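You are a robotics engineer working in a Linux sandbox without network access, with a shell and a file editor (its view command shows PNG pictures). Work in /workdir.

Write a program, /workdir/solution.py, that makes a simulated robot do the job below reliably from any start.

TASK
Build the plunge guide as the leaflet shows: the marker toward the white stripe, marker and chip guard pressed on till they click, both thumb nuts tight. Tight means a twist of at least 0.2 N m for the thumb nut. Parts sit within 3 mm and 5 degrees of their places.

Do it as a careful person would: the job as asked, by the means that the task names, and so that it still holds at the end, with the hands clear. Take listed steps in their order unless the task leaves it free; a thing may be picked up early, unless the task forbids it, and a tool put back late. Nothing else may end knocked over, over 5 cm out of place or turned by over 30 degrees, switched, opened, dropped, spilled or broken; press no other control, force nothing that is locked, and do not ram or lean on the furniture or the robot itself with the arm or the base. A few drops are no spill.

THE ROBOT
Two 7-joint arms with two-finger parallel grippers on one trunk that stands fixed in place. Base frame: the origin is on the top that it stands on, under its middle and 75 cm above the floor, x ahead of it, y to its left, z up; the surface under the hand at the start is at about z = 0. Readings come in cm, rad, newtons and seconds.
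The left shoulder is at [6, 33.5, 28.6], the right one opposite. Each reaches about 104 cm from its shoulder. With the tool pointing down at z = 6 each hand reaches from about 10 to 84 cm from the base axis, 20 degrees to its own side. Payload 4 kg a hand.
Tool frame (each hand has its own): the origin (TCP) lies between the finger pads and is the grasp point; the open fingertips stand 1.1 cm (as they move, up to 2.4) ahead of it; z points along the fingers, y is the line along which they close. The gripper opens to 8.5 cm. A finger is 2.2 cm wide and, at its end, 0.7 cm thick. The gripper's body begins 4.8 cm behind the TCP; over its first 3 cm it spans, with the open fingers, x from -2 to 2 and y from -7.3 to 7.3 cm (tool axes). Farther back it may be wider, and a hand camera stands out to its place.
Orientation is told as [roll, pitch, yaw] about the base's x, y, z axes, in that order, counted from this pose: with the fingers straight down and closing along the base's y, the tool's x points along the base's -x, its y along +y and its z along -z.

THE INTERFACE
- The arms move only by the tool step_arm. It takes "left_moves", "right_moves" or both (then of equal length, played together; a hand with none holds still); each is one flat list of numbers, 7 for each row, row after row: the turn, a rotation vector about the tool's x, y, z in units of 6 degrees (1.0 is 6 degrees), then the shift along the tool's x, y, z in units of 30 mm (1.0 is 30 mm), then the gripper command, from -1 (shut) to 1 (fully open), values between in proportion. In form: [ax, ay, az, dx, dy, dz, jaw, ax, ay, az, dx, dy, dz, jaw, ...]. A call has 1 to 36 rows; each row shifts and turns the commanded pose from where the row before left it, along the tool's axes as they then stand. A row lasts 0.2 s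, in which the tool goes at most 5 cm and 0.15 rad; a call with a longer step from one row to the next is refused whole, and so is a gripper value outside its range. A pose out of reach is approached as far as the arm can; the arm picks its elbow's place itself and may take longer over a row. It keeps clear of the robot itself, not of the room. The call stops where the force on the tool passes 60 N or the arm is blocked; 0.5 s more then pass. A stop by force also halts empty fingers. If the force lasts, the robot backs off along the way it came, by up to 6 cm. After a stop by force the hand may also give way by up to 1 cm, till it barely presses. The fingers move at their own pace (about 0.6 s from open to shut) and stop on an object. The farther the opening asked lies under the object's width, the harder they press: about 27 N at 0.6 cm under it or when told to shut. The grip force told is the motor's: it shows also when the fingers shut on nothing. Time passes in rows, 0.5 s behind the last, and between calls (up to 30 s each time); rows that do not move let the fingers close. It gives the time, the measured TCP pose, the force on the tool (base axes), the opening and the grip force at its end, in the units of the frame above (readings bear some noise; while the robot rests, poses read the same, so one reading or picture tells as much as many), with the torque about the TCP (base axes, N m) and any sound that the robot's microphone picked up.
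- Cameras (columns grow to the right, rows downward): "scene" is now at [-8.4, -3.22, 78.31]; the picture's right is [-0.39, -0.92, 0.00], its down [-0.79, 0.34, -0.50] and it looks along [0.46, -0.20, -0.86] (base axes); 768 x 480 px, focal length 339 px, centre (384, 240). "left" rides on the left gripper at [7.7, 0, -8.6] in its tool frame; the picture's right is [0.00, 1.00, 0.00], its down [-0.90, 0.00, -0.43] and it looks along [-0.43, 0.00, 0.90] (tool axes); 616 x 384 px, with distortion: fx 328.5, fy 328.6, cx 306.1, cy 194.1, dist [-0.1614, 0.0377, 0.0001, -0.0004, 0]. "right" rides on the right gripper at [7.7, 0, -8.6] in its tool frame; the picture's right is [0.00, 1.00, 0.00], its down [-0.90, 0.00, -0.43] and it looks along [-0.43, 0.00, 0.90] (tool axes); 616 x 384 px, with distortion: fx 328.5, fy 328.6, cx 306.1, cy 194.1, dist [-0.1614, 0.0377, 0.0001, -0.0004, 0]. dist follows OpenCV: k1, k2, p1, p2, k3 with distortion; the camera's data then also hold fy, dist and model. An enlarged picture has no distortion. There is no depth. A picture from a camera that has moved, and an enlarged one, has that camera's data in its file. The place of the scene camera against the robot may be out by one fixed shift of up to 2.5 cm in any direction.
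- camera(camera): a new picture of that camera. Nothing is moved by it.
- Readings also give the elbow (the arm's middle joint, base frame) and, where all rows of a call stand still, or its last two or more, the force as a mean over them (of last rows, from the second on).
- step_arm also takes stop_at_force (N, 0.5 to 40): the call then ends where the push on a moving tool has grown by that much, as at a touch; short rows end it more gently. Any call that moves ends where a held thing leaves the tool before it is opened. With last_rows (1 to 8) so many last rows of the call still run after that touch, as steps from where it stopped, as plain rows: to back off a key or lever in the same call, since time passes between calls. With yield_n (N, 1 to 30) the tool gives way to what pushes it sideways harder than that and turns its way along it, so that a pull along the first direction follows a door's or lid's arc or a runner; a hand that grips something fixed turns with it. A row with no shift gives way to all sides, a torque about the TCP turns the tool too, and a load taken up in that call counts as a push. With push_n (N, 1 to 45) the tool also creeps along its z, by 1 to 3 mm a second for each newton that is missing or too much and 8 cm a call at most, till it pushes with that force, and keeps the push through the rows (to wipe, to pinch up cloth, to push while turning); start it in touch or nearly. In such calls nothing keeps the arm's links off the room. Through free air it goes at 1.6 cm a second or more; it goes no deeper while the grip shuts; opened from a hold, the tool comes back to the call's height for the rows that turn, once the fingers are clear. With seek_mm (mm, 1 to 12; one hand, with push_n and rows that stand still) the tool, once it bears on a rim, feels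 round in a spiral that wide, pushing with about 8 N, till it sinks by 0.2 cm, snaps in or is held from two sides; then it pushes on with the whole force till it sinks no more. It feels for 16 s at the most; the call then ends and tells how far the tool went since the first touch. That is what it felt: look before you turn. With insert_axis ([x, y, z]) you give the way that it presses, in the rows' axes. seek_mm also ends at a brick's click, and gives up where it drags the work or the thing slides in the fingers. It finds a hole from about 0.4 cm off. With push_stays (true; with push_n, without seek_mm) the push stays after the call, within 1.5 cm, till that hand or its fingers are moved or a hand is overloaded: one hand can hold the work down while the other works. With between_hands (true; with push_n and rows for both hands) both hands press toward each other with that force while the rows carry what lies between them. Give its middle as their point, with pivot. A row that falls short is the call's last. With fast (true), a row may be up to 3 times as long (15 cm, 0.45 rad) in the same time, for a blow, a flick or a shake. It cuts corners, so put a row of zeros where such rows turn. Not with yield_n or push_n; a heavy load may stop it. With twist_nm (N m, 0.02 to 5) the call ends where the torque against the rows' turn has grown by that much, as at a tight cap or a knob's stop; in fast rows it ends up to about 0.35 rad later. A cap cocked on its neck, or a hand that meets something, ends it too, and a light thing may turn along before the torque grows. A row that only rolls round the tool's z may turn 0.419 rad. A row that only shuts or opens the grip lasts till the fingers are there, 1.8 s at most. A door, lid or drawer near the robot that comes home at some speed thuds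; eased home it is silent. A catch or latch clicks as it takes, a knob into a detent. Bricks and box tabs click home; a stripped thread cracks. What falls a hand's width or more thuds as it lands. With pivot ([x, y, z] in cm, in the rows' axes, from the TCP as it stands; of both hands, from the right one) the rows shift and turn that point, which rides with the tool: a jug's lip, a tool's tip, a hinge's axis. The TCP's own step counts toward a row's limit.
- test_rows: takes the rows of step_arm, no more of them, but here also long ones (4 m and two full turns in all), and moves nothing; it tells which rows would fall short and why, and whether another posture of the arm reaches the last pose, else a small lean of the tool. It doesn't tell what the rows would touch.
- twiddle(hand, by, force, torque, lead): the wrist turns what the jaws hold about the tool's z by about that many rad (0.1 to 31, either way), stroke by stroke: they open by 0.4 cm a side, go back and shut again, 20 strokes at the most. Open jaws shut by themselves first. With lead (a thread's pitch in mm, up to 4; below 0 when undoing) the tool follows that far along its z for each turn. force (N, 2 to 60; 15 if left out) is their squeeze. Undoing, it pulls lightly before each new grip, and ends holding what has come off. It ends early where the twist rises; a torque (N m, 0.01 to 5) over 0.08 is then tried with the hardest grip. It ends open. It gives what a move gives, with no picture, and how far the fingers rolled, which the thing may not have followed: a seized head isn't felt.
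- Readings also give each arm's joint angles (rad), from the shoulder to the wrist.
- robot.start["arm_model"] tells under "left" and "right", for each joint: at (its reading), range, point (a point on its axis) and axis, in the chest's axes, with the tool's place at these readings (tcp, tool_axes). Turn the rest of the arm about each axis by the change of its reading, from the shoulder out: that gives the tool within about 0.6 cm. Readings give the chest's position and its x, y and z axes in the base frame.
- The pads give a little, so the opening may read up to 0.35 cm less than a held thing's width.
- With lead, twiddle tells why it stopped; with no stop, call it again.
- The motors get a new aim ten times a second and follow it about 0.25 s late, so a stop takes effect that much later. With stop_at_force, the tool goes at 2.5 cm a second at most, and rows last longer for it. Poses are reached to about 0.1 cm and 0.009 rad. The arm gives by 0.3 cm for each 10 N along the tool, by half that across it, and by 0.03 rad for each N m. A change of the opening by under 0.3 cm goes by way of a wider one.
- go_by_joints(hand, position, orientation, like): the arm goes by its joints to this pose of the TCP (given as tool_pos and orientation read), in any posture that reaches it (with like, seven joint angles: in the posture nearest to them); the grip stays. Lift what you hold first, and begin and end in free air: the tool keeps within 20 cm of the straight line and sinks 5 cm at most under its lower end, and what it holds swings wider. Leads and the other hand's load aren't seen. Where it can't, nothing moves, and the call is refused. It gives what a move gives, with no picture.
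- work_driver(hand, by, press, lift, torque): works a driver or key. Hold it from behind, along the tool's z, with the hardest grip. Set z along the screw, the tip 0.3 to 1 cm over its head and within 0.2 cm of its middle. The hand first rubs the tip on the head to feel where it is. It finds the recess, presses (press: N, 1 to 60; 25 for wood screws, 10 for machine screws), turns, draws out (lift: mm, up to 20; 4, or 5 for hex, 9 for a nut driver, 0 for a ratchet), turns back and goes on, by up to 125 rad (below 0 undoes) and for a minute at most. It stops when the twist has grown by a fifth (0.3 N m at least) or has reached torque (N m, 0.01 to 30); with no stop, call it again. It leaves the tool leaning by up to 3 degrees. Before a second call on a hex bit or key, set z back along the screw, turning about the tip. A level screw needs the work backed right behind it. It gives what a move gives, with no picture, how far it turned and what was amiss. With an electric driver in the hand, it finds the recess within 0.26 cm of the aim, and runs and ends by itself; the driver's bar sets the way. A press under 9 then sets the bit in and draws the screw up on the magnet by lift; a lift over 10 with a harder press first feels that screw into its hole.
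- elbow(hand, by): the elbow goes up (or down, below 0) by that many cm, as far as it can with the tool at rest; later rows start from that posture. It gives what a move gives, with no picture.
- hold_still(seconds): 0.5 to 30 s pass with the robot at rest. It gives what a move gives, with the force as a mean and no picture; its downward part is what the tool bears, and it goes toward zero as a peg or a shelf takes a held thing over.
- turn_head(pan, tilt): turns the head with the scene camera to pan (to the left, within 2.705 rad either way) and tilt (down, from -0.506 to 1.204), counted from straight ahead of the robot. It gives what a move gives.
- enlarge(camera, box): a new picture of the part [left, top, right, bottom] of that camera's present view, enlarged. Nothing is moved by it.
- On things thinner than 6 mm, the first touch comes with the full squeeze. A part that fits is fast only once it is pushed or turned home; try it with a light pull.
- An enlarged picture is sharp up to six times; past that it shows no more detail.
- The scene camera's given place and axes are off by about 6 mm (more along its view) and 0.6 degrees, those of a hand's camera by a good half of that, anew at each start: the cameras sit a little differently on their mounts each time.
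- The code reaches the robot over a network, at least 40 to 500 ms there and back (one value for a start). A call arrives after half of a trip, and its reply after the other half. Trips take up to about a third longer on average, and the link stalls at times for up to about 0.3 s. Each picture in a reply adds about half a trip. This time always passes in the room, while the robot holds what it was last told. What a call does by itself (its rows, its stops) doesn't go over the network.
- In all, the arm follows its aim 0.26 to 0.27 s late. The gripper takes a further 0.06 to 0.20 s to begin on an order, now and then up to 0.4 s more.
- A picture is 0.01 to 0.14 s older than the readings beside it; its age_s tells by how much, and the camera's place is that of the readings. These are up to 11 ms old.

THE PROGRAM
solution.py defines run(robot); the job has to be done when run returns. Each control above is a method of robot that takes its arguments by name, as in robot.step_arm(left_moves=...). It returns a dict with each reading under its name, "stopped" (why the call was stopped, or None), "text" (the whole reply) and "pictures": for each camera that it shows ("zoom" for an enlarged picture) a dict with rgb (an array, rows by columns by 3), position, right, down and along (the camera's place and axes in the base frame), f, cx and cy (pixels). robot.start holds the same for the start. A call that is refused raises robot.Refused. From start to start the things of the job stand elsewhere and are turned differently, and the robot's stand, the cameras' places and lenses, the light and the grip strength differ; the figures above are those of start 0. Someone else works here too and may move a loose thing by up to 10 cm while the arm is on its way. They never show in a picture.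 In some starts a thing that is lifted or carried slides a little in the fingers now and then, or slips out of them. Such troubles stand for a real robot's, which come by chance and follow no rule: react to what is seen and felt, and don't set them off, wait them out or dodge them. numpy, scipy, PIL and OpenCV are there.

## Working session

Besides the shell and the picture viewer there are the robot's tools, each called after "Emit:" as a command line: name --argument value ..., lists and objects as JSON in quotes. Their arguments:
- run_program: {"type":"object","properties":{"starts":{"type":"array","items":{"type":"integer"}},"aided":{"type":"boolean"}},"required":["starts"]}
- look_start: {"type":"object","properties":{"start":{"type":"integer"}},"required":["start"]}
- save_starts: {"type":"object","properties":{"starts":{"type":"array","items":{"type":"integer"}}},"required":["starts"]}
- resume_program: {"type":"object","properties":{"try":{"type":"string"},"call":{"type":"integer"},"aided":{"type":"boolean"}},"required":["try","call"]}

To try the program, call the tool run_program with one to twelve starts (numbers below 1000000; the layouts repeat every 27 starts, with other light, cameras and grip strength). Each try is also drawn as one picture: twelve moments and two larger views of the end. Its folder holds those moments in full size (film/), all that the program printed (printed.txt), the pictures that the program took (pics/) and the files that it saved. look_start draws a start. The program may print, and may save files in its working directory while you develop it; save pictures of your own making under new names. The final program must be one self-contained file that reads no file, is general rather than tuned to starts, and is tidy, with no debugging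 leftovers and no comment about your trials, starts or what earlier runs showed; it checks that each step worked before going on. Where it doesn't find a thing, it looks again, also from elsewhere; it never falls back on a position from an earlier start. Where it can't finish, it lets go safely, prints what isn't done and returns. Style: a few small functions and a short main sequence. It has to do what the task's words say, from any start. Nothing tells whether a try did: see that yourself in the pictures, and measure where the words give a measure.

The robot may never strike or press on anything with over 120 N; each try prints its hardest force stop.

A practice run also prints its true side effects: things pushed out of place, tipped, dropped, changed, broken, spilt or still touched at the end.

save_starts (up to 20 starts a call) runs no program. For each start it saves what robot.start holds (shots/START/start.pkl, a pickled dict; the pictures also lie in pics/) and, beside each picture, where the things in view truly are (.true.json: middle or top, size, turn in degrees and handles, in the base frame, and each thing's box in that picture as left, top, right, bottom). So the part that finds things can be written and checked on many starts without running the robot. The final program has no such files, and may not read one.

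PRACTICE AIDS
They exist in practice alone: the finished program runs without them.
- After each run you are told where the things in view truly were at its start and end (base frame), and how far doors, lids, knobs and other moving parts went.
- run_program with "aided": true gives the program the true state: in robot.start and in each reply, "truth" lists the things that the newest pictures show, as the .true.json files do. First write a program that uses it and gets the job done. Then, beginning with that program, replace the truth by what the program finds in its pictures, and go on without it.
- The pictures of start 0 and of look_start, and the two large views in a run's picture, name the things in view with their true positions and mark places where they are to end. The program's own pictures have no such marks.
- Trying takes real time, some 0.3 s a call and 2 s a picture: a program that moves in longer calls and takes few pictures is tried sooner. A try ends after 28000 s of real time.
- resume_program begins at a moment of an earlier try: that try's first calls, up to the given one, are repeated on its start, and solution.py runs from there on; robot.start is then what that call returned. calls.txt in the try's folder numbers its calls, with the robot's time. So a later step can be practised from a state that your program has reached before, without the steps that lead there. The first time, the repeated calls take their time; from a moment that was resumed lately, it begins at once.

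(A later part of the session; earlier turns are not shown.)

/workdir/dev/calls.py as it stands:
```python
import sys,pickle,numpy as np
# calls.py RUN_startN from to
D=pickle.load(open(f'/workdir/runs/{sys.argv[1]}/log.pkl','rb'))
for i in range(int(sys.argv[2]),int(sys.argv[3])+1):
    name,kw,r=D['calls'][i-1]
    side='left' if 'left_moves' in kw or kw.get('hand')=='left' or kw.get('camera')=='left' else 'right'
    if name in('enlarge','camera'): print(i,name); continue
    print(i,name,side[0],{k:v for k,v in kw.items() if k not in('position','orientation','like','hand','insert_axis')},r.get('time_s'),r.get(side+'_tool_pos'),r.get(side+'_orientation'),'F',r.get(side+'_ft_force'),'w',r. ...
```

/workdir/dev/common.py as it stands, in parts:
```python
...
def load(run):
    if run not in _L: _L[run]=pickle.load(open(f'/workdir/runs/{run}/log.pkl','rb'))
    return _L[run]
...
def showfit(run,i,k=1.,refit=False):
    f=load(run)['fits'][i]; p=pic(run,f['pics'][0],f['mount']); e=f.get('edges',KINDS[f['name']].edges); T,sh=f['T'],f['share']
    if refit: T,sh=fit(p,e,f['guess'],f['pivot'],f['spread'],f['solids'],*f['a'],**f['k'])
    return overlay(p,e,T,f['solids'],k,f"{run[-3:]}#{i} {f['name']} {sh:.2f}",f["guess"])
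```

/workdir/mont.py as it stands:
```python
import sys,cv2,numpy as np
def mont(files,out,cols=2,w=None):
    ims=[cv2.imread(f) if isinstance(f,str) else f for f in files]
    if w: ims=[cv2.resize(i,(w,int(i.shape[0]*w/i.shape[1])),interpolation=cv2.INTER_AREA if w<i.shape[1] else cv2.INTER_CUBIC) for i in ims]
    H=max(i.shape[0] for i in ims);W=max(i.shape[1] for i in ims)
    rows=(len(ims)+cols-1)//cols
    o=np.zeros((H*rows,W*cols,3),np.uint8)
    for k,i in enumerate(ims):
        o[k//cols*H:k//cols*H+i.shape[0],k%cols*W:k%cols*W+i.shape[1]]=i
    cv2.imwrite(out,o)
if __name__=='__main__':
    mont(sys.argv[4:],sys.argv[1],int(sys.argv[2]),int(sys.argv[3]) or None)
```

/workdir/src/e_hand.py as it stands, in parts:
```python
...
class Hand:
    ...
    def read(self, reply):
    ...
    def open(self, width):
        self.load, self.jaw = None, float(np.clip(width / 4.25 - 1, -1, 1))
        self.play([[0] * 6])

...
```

```bash
cd /workdir && sed -n 275,287p runs/029_start5/log.txt | cut -c1-190; python3 dev/calls.py 029_start5 417 425 | cut -c1-170; python3 dev/calls.py 029_start5 499 503 | cut -c1-170;  python3 dev/calls.py 029_start5 702 706 | cut -c1-170; python3 - <<'P'
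exec(open('/workdir/dev/common.py').read())
L=load('029_start5'); ims=[]
for c in (419,477):
    n=min(range(len(L['pics'])),key=lambda i:abs(L['pics'][i]['call']-c)); print(n,L['pics'][n]['call'])
    fs=[i for i,f in enumerate(L['fits']) if f['pics'][0]==n]; i=max(fs,key=lambda i:L['fits'][i]['share']); ims.append(showfit('029_start5',i,1.3))
cv2.imwrite('/tmp/a.png',np.hstack(ims))
P
```

```text
[414 875s]   fit#186 bearing l 0.99 at [21.8  36.96  2.4 ] p180 d [-0.06  0.02  0.  ] [0. 0. 0.] true-off [ 0.   -0.24  0.  ] tilt 180
[414 875s]   fit#187 bearing l 0.51 at [22.27 37.05  0.  ] p0 d [ 0.02 -0.02  0.  ] [0. 0. 0.] true-off [ 0.47 -0.15  0.  ] tilt 180
[414 875s]   fit#188 bearing l 0.46 at [21.81 38.33  1.6 ] p90 d [ 0.    0.06 -0.03] [-0.8  0.   0. ] true-off [ 0.31 -0.04  0.4 ] tilt 180
[414 875s]   fit#189 bearing l 0.48 at [22.49 36.07  1.6 ] p90 d [ 0.   -0.02  0.01] [ 0.8  0.  -0. ] true-off [0.35 0.02 0.4 ] tilt 180
[414 875s] find_parts done  cpu 19.6
[414 875s] plan bearing done right 180 cost 4.1 via [20.    -0.305  2.4  ] cpu 5.2
[418 915s]   fit#190 bearing r 0.99 at [21.88 37.15  2.4 ] p180 d [-0.02  0.01  0.  ] [0. 0. 0.] true-off [ 0.08 -0.05  0.  ] tilt 180
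[419 915s]   fit#191 bearing r 0.98 at [21.88 37.15  2.4 ] p180 d [-0.    0.03  0.  ] [0. 0. 0.] true-off [ 0.08 -0.05  0.  ] tilt 180
[419 915s]   fit#192 bearing r 0.58 at [20.85 37.38  1.14] p72 d [-0.01 -0.04 -0.02] [-0.7 -0.   0.2] true-off [ 0.17 -0.06  0.32] tilt 180
[419 915s]   fit#193 bearing r 0.63 at [23.06 37.68  1.6 ] p90 d [ 0.   -0.08  0.03] [-1.7  0.   0. ] true-off [ 0.16 -0.01  0.4 ] tilt 180
[419 915s]   fit#194 bearing r 0.54 at [21.62 37.74  0.  ] p0 d [-0.01 -0.02  0.  ] [ 0.  0. -0.] true-off [-0.18  0.54  0.  ] tilt 180
[423 925s] take right bearing TROUBLE the fingers missed the bearing
[423 925s] RELEASE the fingers missed the bearing
417 go_by_joints r {} 915.0 [22.06, 36.41, 11.99] [-0.004, -0.003, -1.043] F [0.4, 0.1, -1.0] w 4.4 0.0 
418 enlarge
419 enlarge
420 step_arm r {'right_moves': 2} 920.3 [22.05, 36.63, 6.55] [0.0, 0.0, -1.054] F [0.1, -0.7, 0.2] w 4.4 0.0 
421 step_arm r {'right_moves': 5, 'stop_at_force': 6} 922.1 [22.34, 36.67, 3.89] [0.0, 0.0, -1.045] F [0.2, -0.7, 0.5] w 4.4 0.1 
422 step_arm r {'right_moves': 1} 923.2 [22.1, 36.66, 4.18] [0.002, 0.002, -1.045] F [0.4, -0.4, 0.8] w 4.4 0.0 
423 step_arm r {'right_moves': 1} 924.6 [22.12, 36.65, 4.15] [0.0, 0.002, -1.045] F [-0.1, -0.4, 0.3] w 2.36 32.5 
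424 step_arm r {'right_moves': 1} 926.0 [22.11, 36.65, 4.14] [0.0, 0.002, -1.045] F [-0.4, 0.6, 1.0] w 3.29 0.0 
425 step_arm r {'right_moves': 5} 927.9 [22.22, 36.66, 12.08] [0.002, 0.003, -1.045] F [0.5, 0.0, 0.7] w 3.29 0.1 
499 step_arm l {'left_moves': 2} 1174.6 [23.18, 37.47, 6.54] [0.002, -0.302, -2.881] F [0.4, -0.7, 0.5] w 4.45 0.0 
500 step_arm l {'left_moves': 5, 'stop_at_force': 6} 1176.4 [23.14, 37.5, 4.15] [0.002, -0.3, -2.881] F [-0.2, -0.5, -0.2] w 4.45 0.1 
501 step_arm l {'left_moves': 1} 1177.5 [23.14, 37.45, 4.26] [-0.009, -0.298, -2.878] F [-0.1, -0.1, 0.0] w 4.45 0.0 
502 step_arm l {'left_moves': 1} 1179.1 [23.22, 37.51, 4.65] [-0.009, -0.3, -2.878] F [0.5, 1.1, 9.9] w 0.0 22.6 
503 step_arm l {'left_moves': 1} 1181.0 [23.24, 37.51, 4.66] [-0.009, -0.298, -2.88] F [-0.5, -0.1, -0.6] w 1.01 0.0 
702 step_arm l {'left_moves': 2} 1803.6 [22.73, 36.67, 6.46] [0.0, -0.597, -3.14] F [-0.3, -0.4, -0.5] w 4.43 0.1 
703 step_arm l {'left_moves': 5, 'stop_at_force': 6} 1805.5 [22.71, 36.67, 4.22] [0.0, -0.596, -3.14] F [0.8, -0.4, 0.2] w 4.43 0.0 
704 step_arm l {'left_moves': 1} 1806.5 [22.69, 36.78, 4.21] [0.004, -0.602, 3.142] F [0.7, 0.4, -1.4] w 4.43 0.2 
705 step_arm l {'left_moves': 1} 1808.0 [22.7, 36.77, 4.35] [0.004, -0.602, 3.142] F [1.1, 0.0, 3.1] w 0.0 22.7 
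706 step_arm l {'left_moves': 1} 1809.6 [22.62, 36.74, 4.25] [0.004, -0.602, 3.142] F [0.4, -0.2, -0.2] w 1.02 0.0 
132 419
172 477
```

View /tmp/a.png

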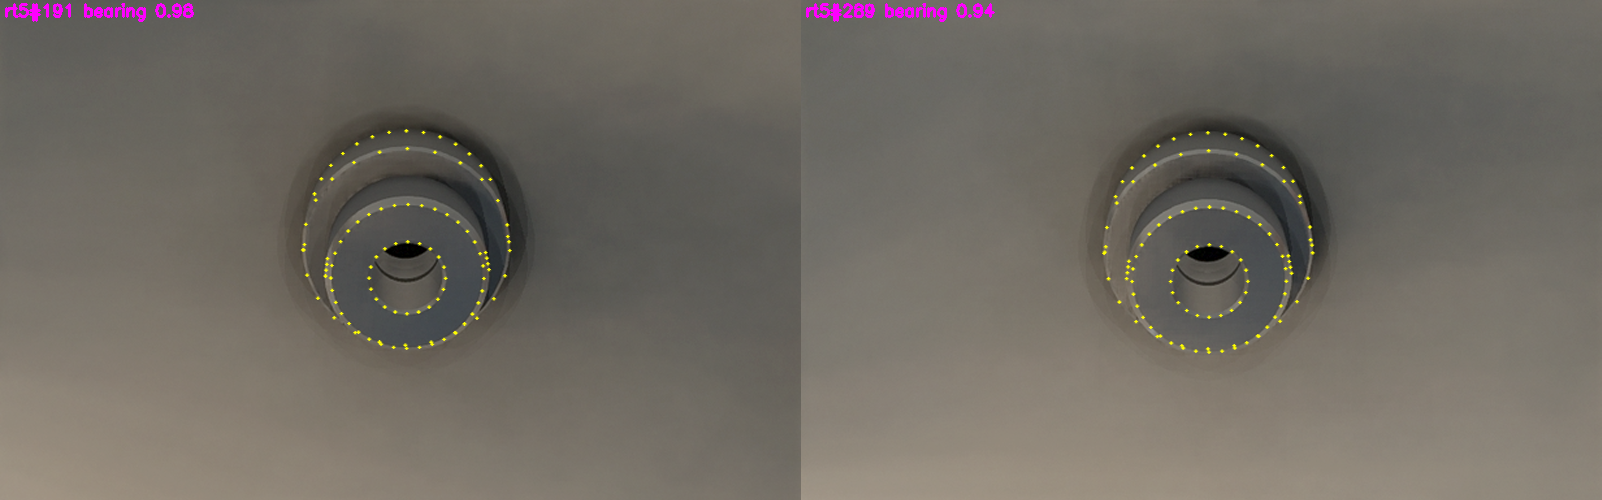

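```bash
cd /workdir && ls && cat mk.sh && wc -l src/*.py && cat src/c_sight.py
```

```text
dev
lg.sh
mk.sh
mont.py
old
pics
runs
shots
solution.py
src
start0
#!/bin/sh
cd /workdir
python3 - "$@" <<'P'
import glob,sys
t='\n\n\n'.join(open(f).read().strip('\n') for f in sorted(glob.glob('src/*.py')))+'\n'
for a in sys.argv[1:]: t+=open(f'dev/{a}.py').read()
compile(t,'solution.py','exec'); open('solution.py','w').write(t); print(t.count('\n'),'lines')
P
  143 src/a_geometry.py
  152 src/b_parts.py
  239 src/c_sight.py
  103 src/d_body.py
  170 src/e_hand.py
  230 src/f_bench.py
  187 src/g_plans.py
  270 src/h_steps.py
 1494 total
# ---------------------------------------------------------------- pictures

SURE, FAIR = 0.75, 0.6      # shares of a model's edges that a picture must show

# Colours as log red/green and log green/blue, against the table's.
COLOURS = {"green": (-0.56, 0.31), "red": (0.6, 0.04), "brass": (0.22, 0.85), "orange": (0.41, 0.72),
           "wood": (0.26, 0.26), "slate": (-0.11, -0.16)}


def sample(image, pixels, way=cv2.INTER_LINEAR):
    flat = pixels.reshape(-1, 2).astype(np.float32)
    values = [cv2.remap(image, some[None], None, way)[0] for some in pieces(flat, 30000)]
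    return np.concatenate(values).reshape(pixels.shape[:-1] + image.shape[2:])


class Picture:
    """A picture from a hand's camera, with its edges worked out."""

    def __init__(self, data, hand):
        self.hand, self.rgb = hand, data["rgb"].astype(np.float32)
        self.given = pose(*data["position"])
        axes = np.transpose([data["right"], data["down"], data["along"]])
        self.given[:3, :3] = Rotation.from_matrix(axes).as_matrix()
        self.focal, self.centre = np.array([data["f"], data.get("fy", data["f"])]), np.array([data["cx"], data["cy"]])
        self.lens, self.size = data.get("dist", (0, 0)), np.array(self.rgb.shape[1::-1])
        self.fingers = moved(hand.at, finger_solids(hand.width))
        shade = cv2.GaussianBlur(np.sqrt(self.rgb + 4), (0, 0), 0.7)
        dx, dy = (cv2.Sobel(shade, -1, *order, scale=1 / 8) for order in ((1, 0), (0, 1)))
        self.slope = np.dstack([dx * dx - dy * dy, 2 * dx * dy, dx * dx + dy * dy]).reshape(*dx.shape, 3).sum(-1)

    @property
    def camera(self):
        return self.given @ self.hand.mount

    def lens_pixels(self, local):
        flat = local[..., :2] / np.maximum(local[..., 2:], 0.1)
        r2 = np.minimum((flat ** 2).sum(-1, keepdims=True), 2.0)
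        return flat * (1 + self.lens[0] * r2 + self.lens[1] * r2 ** 2) * self.focal + self.centre

    def pixels(self, points):
        return self.lens_pixels(apply(inv(self.camera), points))

    def scale(self, point):
        """Pixels to the cm at a point."""
        return self.focal[0] / max(apply(inv(self.camera), point)[2], 1)

    def trace(self, edges, frames):
        """For an edge model at one pose or many: its pixels, their normals, and its points as the camera has them."""
        local = (inv(self.camera) @ frames).astype(np.float32 if frames.ndim > 2 else float)
        edges = edges.astype(local.dtype)
        places = apply(local, edges[:, :3])
        side = unit(np.cross(edges[:, 3:6] @ local[..., :3, :3].swapaxes(-1, -2), places))
        places = places + side * edges[:, 6:]
        return self.lens_pixels(places), unit(side[..., :2]), places

    def shows(self, points, solids):
        """Which points are in the picture, and not behind a solid or a finger."""
        rays = self.camera[:3, 3] - points
        far, rays = norm(rays, axis=1, keepdims=True), unit(rays)
        gone, free = np.full((len(points), 1), 0.3), np.ones(len(points), bool)
        for _ in range(26):
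            room = distances(points + rays * gone, solids + self.fingers).min(0)
            free &= room > -0.04
            gone = np.minimum(gone + np.maximum(room, 0.25)[:, None], far)
        return free & (np.abs(self.pixels(points) - self.size / 2) < self.size / 2 - 3).all(-1)

    def shown(self, edges, frame, solids):
        return edges[self.shows(apply(self.camera, self.trace(edges, frame)[2]), solids)]

    def agreement(self, edges, frames, blur, soft=0.0):
        """How well the picture's edges run along a model's, at each of many poses. Soft ones can be discounted."""
        ways = self.slope[..., :2] / (self.slope[..., 2:] + 0.08)
        ways = cv2.GaussianBlur(ways, (0, 0), blur) - soft * cv2.GaussianBlur(ways, (0, 0), 2.5 * blur)
        scores = []
        for some in pieces(frames, 500):
            pixels, normals, _ = self.trace(edges, some)
            scores.append((sample(ways, pixels) * doubled(normals)).sum(-1).mean(-1))
        return np.concatenate(scores)

    def nearest_edges(self, edges, frame, reach):
        """For each point of a model the edge within reach across it, its normal, and how clear it is."""
        pixels, normals, _ = self.trace(edges, frame)
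        across = np.arange(-np.ceil(reach) - 4, np.ceil(reach) + 4.1, 0.5)
        slope = sample(self.slope, pixels[:, None] + normals[:, None] * across[:, None], cv2.INTER_CUBIC)
        strength = np.sqrt(np.maximum((slope[..., :2] * doubled(normals)[:, None]).sum(-1), 0))
        before, here, after = strength[:, :-2], strength[:, 1:-1], strength[:, 2:]
        sharp = np.maximum(here - 1.3 * cv2.erode(here, np.ones((1, 17))) - 0.06, 0)
        sharp *= (here >= before) & (here >= after)
        peaks = np.sqrt(sharp) * np.exp(-(across[1:-1] / reach) ** 2)
        best = np.arange(len(edges)), peaks.argmax(1)
        between = 0.25 * (before - after) / np.minimum(before - 2 * here + after, -1e-6)
        offsets = (across[1:-1] + np.clip(between, -0.5, 0.5))[best]
        return pixels + normals * offsets[:, None], normals, np.minimum(sharp[best] / 0.15, 1)

    def cue(self, colour, solids):
        """How far each pixel of a wide picture, beside the solids, has a colour. Grey is detail without colour."""
        level = np.log(cv2.GaussianBlur(self.rgb, (0, 0), 0.7) + 8)
        tint = -np.diff(level - np.median(level[40:240, 100:-100], axis=(0, 1)))
        if colour == "grey":
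            detail = cv2.blur(np.sqrt(self.slope[..., 2]), (7, 7))
            cue = np.clip(detail / 0.4 - 0.5, 0, 1) * np.clip(2 - norm(tint, axis=-1) / 0.16, 0, 1)
        else:
            x, y = np.divide(COLOURS[colour], np.square(COLOURS[colour]).sum())
            cue = np.clip(2.5 * (tint @ (x, y) - 2 * np.abs(tint @ (-y, x))) - 0.3, 0, 1).astype(np.float32)
        for solid in solids + self.fingers:
            local = apply(inv(self.camera), corners([solid]))
            if local[:, 2].min() > 1:
                cv2.fillConvexPoly(cue, cv2.convexHull(self.lens_pixels(local).astype(np.int32)), 0)
        return cue


def doubled(normals):
    x, y = normals[..., 0], normals[..., 1]
    return np.stack([x * x - y * y, 2 * x * y], -1)


def fit(picture, edges, guess, pivot, spread, solids, reach=0.2):
    """Moves a model from a guess onto a picture's edges; gives its pose and the share of its edges that was met.

    The spread tells how far x, y, z, yaw, pitch and roll may be out in the frame of the pivot.
    Edges that all run one way don't make a good share.
    """
    seen, scale = picture.shown(edges, guess, solids), picture.scale(apply(guess, edges[:, :3].mean(0)))
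    if len(seen) < 9:
        return guess, 0.0

    def placed(values):
        return about(pivot, pose(*values * spread)) @ guess

    def misses(values):
        return ((picture.trace(seen, placed(values))[0] - found) * normals).sum(1) / scale

    values, blur = np.zeros(6), np.hypot(0.018, 0.4 / scale)
    for reach in np.geomspace(reach, 0.05, 5):
        found, normals, clear = picture.nearest_edges(seen, placed(values), max(reach * scale, 1.5))
        for _ in range(3):
            miss = misses(values)
            slopes = np.array([misses(values + step) - miss for step in np.eye(6) * 1e-3]) / 1e-3
            weighted = slopes * clear / (blur ** 2 + (miss * 0.05 / reach) ** 2) * 20 / len(miss)
            values -= np.linalg.solve(weighted @ slopes.T + np.eye(6), weighted @ miss + values)
    met = clear * (np.abs(misses(values)) < 2.2 * blur)
    weakest = eigvalsh(normals.T * met @ normals, normals.T @ normals + 1e-3 * np.eye(2))[0]
    return placed(values), min(met.sum() / max(len(seen), min(0.3 * len(edges), 40)), weakest + 0.27)


def align(picture, edges, guess, frames, blur, solids):
    """Of many poses round a guess, the one at which a model's edges best run along the picture's, and how well."""
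    seen = picture.shown(edges, guess, solids)
    if len(seen) < 8:
        return guess, 0.0
    scores = picture.agreement(seen, frames, blur * picture.scale(guess[:3, 3]), 0.8)
    return frames[scores.argmax()], scores.max() * min(len(seen) / (0.3 * len(edges)), 1)


def locate(picture, thing, guesses, span, solids, tipped=False):
    """Fits a thing that lies within a span of one of the guesses. Its tilt is left free if it may be tipped."""
    kind, rough = thing.kind, not picture.hand.calibrated
    shifts, turns = np.linspace(-span, span, 17), np.linspace(-0.6, 0.6, 5 if tipped else 11)
    depth, lean = (0.5, 0.01) if rough else (0.15, 0.15) if tipped else (0, kind.leans)

    def nearby(guess):
        changes = poses(shifts, shifts, np.unique(turns * kind.swivel(guess)))
        frames = about(level(guess, kind.height / 2), changes) @ guess
        if rough:
            ray = unit((picture.camera - guess)[:3, 3])
            frames = np.vstack([pose(*ray * step) @ frames for step in np.linspace(-1.2, 1.2, 5)])
        return align(picture, kind.edges, guess, frames, span / 12, solids + thing.solids(guess))

    def fitted(guess):
        spread = (0.4, 0.4, depth, 0.4 * kind.swivel(guess), lean, lean)
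        return fit(picture, kind.edges, guess, level(guess, kind.height / 2), spread, solids + thing.solids(guess))

    facing = [guess for guess in guesses if not kind.bar or unit((picture.camera - guess)[:3, 3]) @ guess[:3, 2] > 0.2]
    likely = sorted(map(nearby, facing), key=lambda found: -found[1])[:4]
    return max((fitted(guess) for guess, _ in likely), key=lambda found: found[1], default=(guesses[0], 0.0))


def locate_tipped(picture, thing, frame, solids):
    """Fits a long part that leans on something: first its slope, then which way round it lies and how it has rolled."""
    kind = thing.kind
    stages = [(2.5, product([0], np.linspace(-0.4, 0.4, 7), [0])),
              (0.9, product((0, np.pi), [0], np.linspace(-0.6, 0.6, 7)))][:1 + kind.bar]
    for span, tilts in stages:
        pivot = level(frame, kind.height if kind.bar else kind.height / 2)
        ray = (picture.camera - pivot)[:3, 3]
        guesses = [about(pivot, pose(0, 0, 0, *tilt)) @ frame for tilt in tilts]
        guesses = [pose(*ray / ray[2] * (floor - kind.clearance(guess))) @ guess
                   for guess, floor in product(guesses, (0, PLATE))]
        frame, share = locate(picture, thing, guesses, span, solids, tipped=True)
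    if not kind.bar:
        frame = pose(*frame[:3, 3], np.arctan2(frame[1, 2], frame[0, 2]), np.arccos(frame[2, 2]))
    return frame, share


def locate_fallen(picture, thing, guess, solids):
    """Fits a thing that lies near a guess. A round one may lie any way up, a long one may lean on something."""
    kind = thing.kind

    def at_rest(frame):
        floor = PLATE if kind.clearance(frame) > PLATE - 0.3 else 0
        place = pose(*level(frame, kind.height / 2)[:2, 3], floor, yaw_of(frame))
        rests = thing.rests if kind.bar else np.vstack([headings(kind, rest, 1.2) for rest in thing.rests])
        return locate(picture, thing, place @ rests, 1.0, solids)

    best = at_rest(guess)
    if best[1] < SURE and kind.extent(guess)[:2].max() > 10 and abs(guess[2, 1]) < 0.8:
        tipped, share = locate_tipped(picture, thing, guess, solids)
        best = max(best, at_rest(tipped), (tipped, share - 0.1), key=lambda found: found[1])
    return best


def headings(kind, rest, step):
    """A resting pose, turned all the way round in steps that shift the part's ends by so much."""
    swivel = kind.swivel(rest)
    return poses([0], [0], np.arange(0, 2 * np.pi / max(len(kind.turns), 1), step * swivel) if swivel else [0]) @ rest


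def candidates(picture, kind, rest, area, solids):
    """The likeliest poses of a kind of part in a wide picture, with scores. An area is a frame and two half sizes."""
    floor, halves = area
    step = 0.6 if kind.turns else 0.25
    cue = picture.cue(kind.colour, [(at, size) for at, size in solids if at[2, 3] > floor[2, 3]])
    places = floor @ poses(*(np.arange(-half, half, step) for half in halves))
    near = cv2.blur(cue, (15, 15)) if kind.turns else cv2.dilate(cue, None, iterations=6)
    places = places[sample(near, picture.pixels(places[:, :3, 3] + (0, 0, apply(rest, kind.body)[:, 2].mean()))) > 0.3]
    if not len(places):
        return []
    frames = (places[:, None] @ headings(kind, rest, 0.5)).reshape(-1, 4, 4)
    colour = np.concatenate([sample(cue, picture.pixels(apply(some, kind.body))).mean(1)
                             for some in pieces(frames, 9000)])
    likely = np.argsort(colour)[-6000:]
    frames, found = frames[likely], []
    scores = np.sqrt(colour[likely]) * (colour[likely] > 0.25) * picture.agreement(kind.edges[::2], frames, step * 3)
    while len(found) < 3 and scores.max() > 0.1:
        best = frames[scores.argmax()]
        if distances(apply(best, kind.body), solids).min() > -0.3:
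            found.append((scores.max(), best))
        scores[(norm(frames[:, :2, 3] - best[:2, 3], axis=1) < 1.5) & (frames[:, :2, 1] @ best[:2, 1] > 0)] = 0
    return found
```

```bash
cd /workdir && cat src/b_parts.py && cat /tmp/tab.py
```

```text
# ---------------------------------------------------------------- the parts

@dataclass
class Kind:
    """A kind of part, in a frame under its middle."""
    edges: list
    solids: list
    colour: str
    width: float = 0.0      # between the fingers
    tips: float = 0.0       # how high on it the fingertips end
    turns: tuple = ()       # the turns in which it looks the same; none given for a round part
    handles: tuple = (0,)   # where along its length it can be held, just to move it on the table
    lies: float = 0.0       # how high over the table it is laid out
    leans: float = 0.0      # and how far it may lean there
    falls: tuple = ()       # the other tilts at which it can come to rest, once it has fallen; a bar rolls over
    grips: tuple = ()       # where along its axis it can be held then
    under: tuple = ()       # and the edges that show only then

    def __post_init__(self):
        self.edges = np.vstack(self.edges)
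        self.bar = len(self.handles) > 1
        self.height = max(at[2, 3] + size[2] for at, size in self.solids)
        inside = np.array(list(product((-0.85, -0.3, 0.3, 0.85), (-0.8, 0, 0.8), (-0.6, 0.8))))
        self.body = np.vstack([apply(at, inside * (size[:3] + (0.7 * size[3], 0.7 * size[3], 0)))
                               for at, size in self.solids[:2 if self.height < 15 else 1]])

    def clearance(self, frame):
        return corners(moved(frame, self.solids))[:, 2].min()

    def grounded(self, frame):
        """A pose, raised or lowered till the part rests on the table."""
        return raised(frame, -self.clearance(frame))

    def extent(self, frame):
        """Length, width and height of the part as it lies."""
        return np.ptp(corners(moved(pose(yaw=-yaw_of(frame)) @ frame, self.solids)), axis=0)

    def resting(self, tilt):
        return self.grounded((pose(roll=tilt) if self.bar else pose(pitch=tilt)) @ pose(z=-self.height / 2))

    def swivel(self, frame):
        """The turn on the table that shifts the part's ends by 1 cm; 0 where no turn shows."""
        return 2 / self.extent(frame)[:2].max() if self.turns or abs(frame[2, 2]) < 0.97 else 0.0


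LYING = np.pi / 2
PLATE, SHOULDER, POST_TOP, POSTS = 1.8, 15.0, 17.2, (-5.5, 5.5)
CARRIAGE_SEAT, PIN_Y, BAR = 7.3, -4.1, (0, 2, -2, 4, -4, 5.5, -5.5, 6.4, -6.4)

SHEET = pose(y=-9.65, roll=-0.55)
PRINT = np.vstack([line((x, 0, 0.9), (x, 0, 27.4), 15) for x in (-21, -19.9, -9.95, 0, 9.95, 19.9, 21)]
                  + [line((-19.9, 0, z), (19.9, 0, z), 20) for z in (0, 0.9, 9.7, 18.6)]
                  + [line((10.5, 0, z), (19.5, 0, z), 8) for z in (1.8, 7.9)])

KINDS = {
    "leaflet": Kind([np.c_[apply(SHEET, PRINT[:, :3]), PRINT[:, 3:6] @ SHEET[:3, :3].T, PRINT[:, 6]]],
                    moved(SHEET @ pose(y=0.3), [block(21, 0, 0, 31.5, radius=1.0)]), "grey", turns=(0,)),
    "base": Kind(
        [outline(-7, 7, -4.91, -4.11, PLATE + 0.01, spacing=0.35), ring(1.0, PLATE, count=20),
         outline(-8.4, 8.4, -5.4, 5.4, PLATE - 0.1, wire=0.1, spacing=1.2)]
        + [ring(0.3, POST_TOP, x, count=20) for x in POSTS] + [flanks(0.7, 8, 14.7, x) for x in POSTS],
        [block(8.5, 5.5, 0, PLATE)] + [drum(0.7, 0, SHOULDER, x) for x in POSTS]
        + [drum(0.4, SHOULDER, POST_TOP, x) for x in POSTS], "slate", 1.4, turns=(0,)),
    "drill bush": Kind(
        [ring(1.305, 2.8), ring(0.585, 2.8, count=24), flanks(1.36, 1.5, 2.7), ring(1.345, 1.42, count=24),
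         flanks(0.89, 0.1, 1.3, count=3)],
        [drum(1.35, 1.4, 2.8), drum(0.89, 0, 1.4)], "grey", 2.7, 1.95,
        falls=(LYING, np.pi, 1.25), grips=(2.1,), under=(ring(0.8, 0, count=24), ring(0.495, 0, count=24))),
    "chip guard": Kind(
        [ring(2.437, 3.4, count=48), ring(2.236, 3.4, count=48), flanks(2.45, 0.1, 3.3), ring(2.45, 0)],
        [drum(2.45, 0, 3.4)], "red", 4.9, 1.2, falls=(LYING,), grips=(1.7,), under=(ring(2.236, 0),)),
    "spring": Kind(
        [ring(0.96, 5.15, wire=0.185), ring(0.96, 5.15, wire=-0.185), ring(0.96, 0.35, wire=-0.185),
         flanks(1.12, 0.3, 5.1, count=14)],
        [drum(1.12, 0, 5.15)], "green", 2.3, 4.1,
        falls=(LYING,), grips=(2.6, 4.1, 1.1), under=(ring(0.96, 0.35, wire=0.185),)),
    "carriage": Kind(
        [ring(1.3, 3), outline(-7.1, 7.1, -1.77, 1.77, 2.84, wire=0.16)] + [ring(0.865, 3, x) for x in POSTS]
        + [outline(-7.26, 7.26, -1.94, 1.94, 0.1, spacing=1.5), outline(-1.08, 1.08, -5.18, -1.9, 1.0)],
        [block(7.28, 1.96, 0, 3), block(1.1, 1.6, 0, 1.05, y=-3.6)], "orange", 4.0, 1.25, (0,), BAR,
        falls=(-LYING,)),
    "marker": Kind(
        [ring(0, 2.39, wire=0.95), flanks(0.8, 0.1, 1.1), ring(0.8, 0.02), ring(0.79, 1.14)],
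        [drum(0.92, 2.19, 2.59), drum(0.8, 0, 1.15), drum(0.65, 1.7, 3.08), drum(0.2, 3.1, 3.35)], "grey", 1.9, 1.1,
        falls=(1.51,), grips=(2.39,)),
    "bearing": Kind(
        [ring(1.55, 2.4), ring(1.28, 2.4), ring(0.8, 2.4, count=24), ring(0.634, 2.4, count=20),
         flanks(1.59, 1.3, 2.3, count=4), ring(1.585, 1.22, count=24)],
        [drum(1.6, 1.2, 2.4), drum(1.2, 0, 1.2)], "grey", 3.2, 1.4,
        falls=(LYING, np.pi, 1.25), grips=(1.8,),
        under=(ring(1.11, 0), ring(0.555, 0, count=20), flanks(1.2, 0.1, 1.1, count=4))),
    "stand": Kind(
        [outline(-2.76, 2.76, -2.76, 2.76, 5.8, wire=0.2), outline(-2.93, 2.93, -2.93, 2.93, 0.1, spacing=1.2)],
        [block(2.97, 2.97, 0, 6)], "wood", turns=tuple(np.arange(4) * np.pi / 2)),
    "spindle": Kind(
        [ring(1.06, 10.35), flanks(1.1, 9.1, 10.3), ring(1.1, 9.02), ring(0.35, 14.4, count=18),
         flanks(0.51, 10.6, 14.2), flanks(0.5, 4.8, 9.0, count=12), flanks(0.39, 0.3, 4.3, count=8),
         ring(0.38, 0.1, count=16)],
        [drum(0.42, 10.35, 14.4), drum(1.08, 9.0, 10.35), drum(0.4, 0, 9.0)], "grey", 1.05, 11.9,
        lies=0.6, leans=0.015, falls=(1.495,), grips=(12.4, 7.0)),
    "bridge": Kind(
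        [ring(0.95, 1.2), outline(-7.1, 7.1, -1.5, 1.5, 1.0, wire=0.2),
         outline(-7.27, 7.27, -1.67, 1.67, 0.05, spacing=1.5)] + [ring(0.465, 1.2, x, count=24) for x in POSTS],
        [block(7.3, 1.7, 0, 1.2)], "slate", 3.4, 0.15, (0, np.pi), BAR, 1.0, falls=(0, LYING, -LYING)),
    "rest": Kind([outline(-3.5, 3.5, -2.5, 2.5, 1)], [block(0.5, 2.5, 0, 0.95, x) for x in (-3, 3)], "wood"),
    "thumb nut": Kind(
        [ring(1.305, 1.8, count=48), ring(0.515, 1.8, count=24), flanks(1.32, 0.7, 1.7, count=4)],
        [drum(1.35, 0.6, 1.8), drum(0.9, 0, 0.6)], "brass", 2.7, 0.45,
        falls=(LYING, np.pi, 0.93), grips=(1.2,), under=(ring(1.305, 0.6), ring(0.87, 0), ring(0.515, 0, count=24))),
}


@dataclass(eq=False)
class Part:
    """A part, its place in the base's frame, and how far above that it meets what it goes on."""
    name: str
    seat: tuple = None
    entry: float = 0.0
    drops: tuple = (0,)     # how high over its place it may be let go, to slide down the posts
    at: np.ndarray = None
    last: np.ndarray = None     # where it was when it got lost
    dropped: bool = False
    fast: bool = False      # clicked on or screwed tight
    done: bool = False

    def __post_init__(self):
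        self.kind = copy(KINDS[self.name])
        self.rests = [pose(z=self.kind.lies)]
        self.tried, self.mirages = [], []   # the hands that had a go, and the places where it only seemed to be

    def lose(self):
        """Forgets where the part is; from now on it may lie in any way."""
        self.last = self.last if self.at is None else self.at
        kind, self.at, self.dropped = KINDS[self.name], None, True
        self.kind.edges = np.vstack([kind.edges, *kind.under])
        self.rests = [pose(z=kind.lies)] * (self.name != "spindle") + [kind.resting(tilt) for tilt in kind.falls]

    def solids(self, at=None):
        return moved(self.at if at is None else at, self.kind.solids)


def parts_in_order():
    return [Part("drill bush", (0, 0, PLATE - 1.4), 1.8), Part("chip guard", (0, 0, PLATE), 1.4),
            *(Part("spring", (x, 0, PLATE), POST_TOP - PLATE, (4.8,)) for x in POSTS),
            Part("carriage", (0, 0, CARRIAGE_SEAT), POST_TOP - CARRIAGE_SEAT, (0.5, 1.7, 3.0)),
            Part("marker", (0, PIN_Y, CARRIAGE_SEAT + 1.2), 1.0),
            Part("bearing", (0, 0, CARRIAGE_SEAT + 1.8), 1.2),
            Part("spindle", (0, 0, CARRIAGE_SEAT + 4.2 - 9.0), 9.0),
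            Part("bridge", (0, 0, SHOULDER), POST_TOP - SHOULDER),
            *(Part("thumb nut", (x, 0, SHOULDER + 1.2), 1.0) for x in POSTS)]


exec(open('/workdir/dev/common.py').read())
TAB=np.array(list(product((-0.6,0.6),np.linspace(-4.8,-2.6,5),[1.05])))
TOP=np.array(list(product((-6.7,-4,-3,-2,2,3,4,6.7),(-1.3,0,1.3),[3.0])))
def tints(p,pts,solids):
    pts=pts[p.shows(pts,solids)]
    return -np.diff(np.log(sample(p.rgb,p.pixels(pts))+8)) if len(pts) else np.zeros((0,2))
rows=[]; part=Part('carriage')
for run in [os.path.basename(r) for r in sorted(glob.glob('/workdir/runs/02[3589]_*'))]:
    if not os.path.exists(f'/workdir/runs/{run}/log.pkl'): continue
    L=load(run); seen=set()
    for i,f in enumerate(L['fits']):
        if f['name']=='carriage' and f['share']>0.62 and f['T'][2,2]>0.75 and f['pics'][0] not in seen:
            l=L['pics'][f['pics'][0]]; t=[t for t in l['truth'] or [] if t['name']=='guide carriage']
            if not t or t[0]['tilt']>40: continue
            T=f['T']; dy=(np.degrees(yaw_of(T))-t[0]['yaw']+180)%360-180
            if abs(dy)>90: T=T@pose(yaw=np.pi); dy=(dy+360)%360-180
            if abs(dy)>6 or norm(apply(T,np.array((0,-1.6,1.5)))-t[0]['centre'])>1.2: continue
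            seen.add(f['pics'][0]); p=pic(run,f['pics'][0],f['mount']); oth=f['solids'][:-2] if tuple(f['spread'])!=(0.1,0.1,0.3,0,0,0) else f['solids']
            oth=[s for s in oth if not np.allclose(s[1][:2],(1.1,1.6))]
            r=[run,i]
            for F,pts in ((T,TOP),(T,TAB),(T@pose(yaw=np.pi),TAB)): r.append(tints(p,apply(F,pts),oth+part.solids(F)))
            rows.append(r)
    _L.clear()
pickle.dump(rows,open('/tmp/tab.pkl','wb')); print(len(rows))
```

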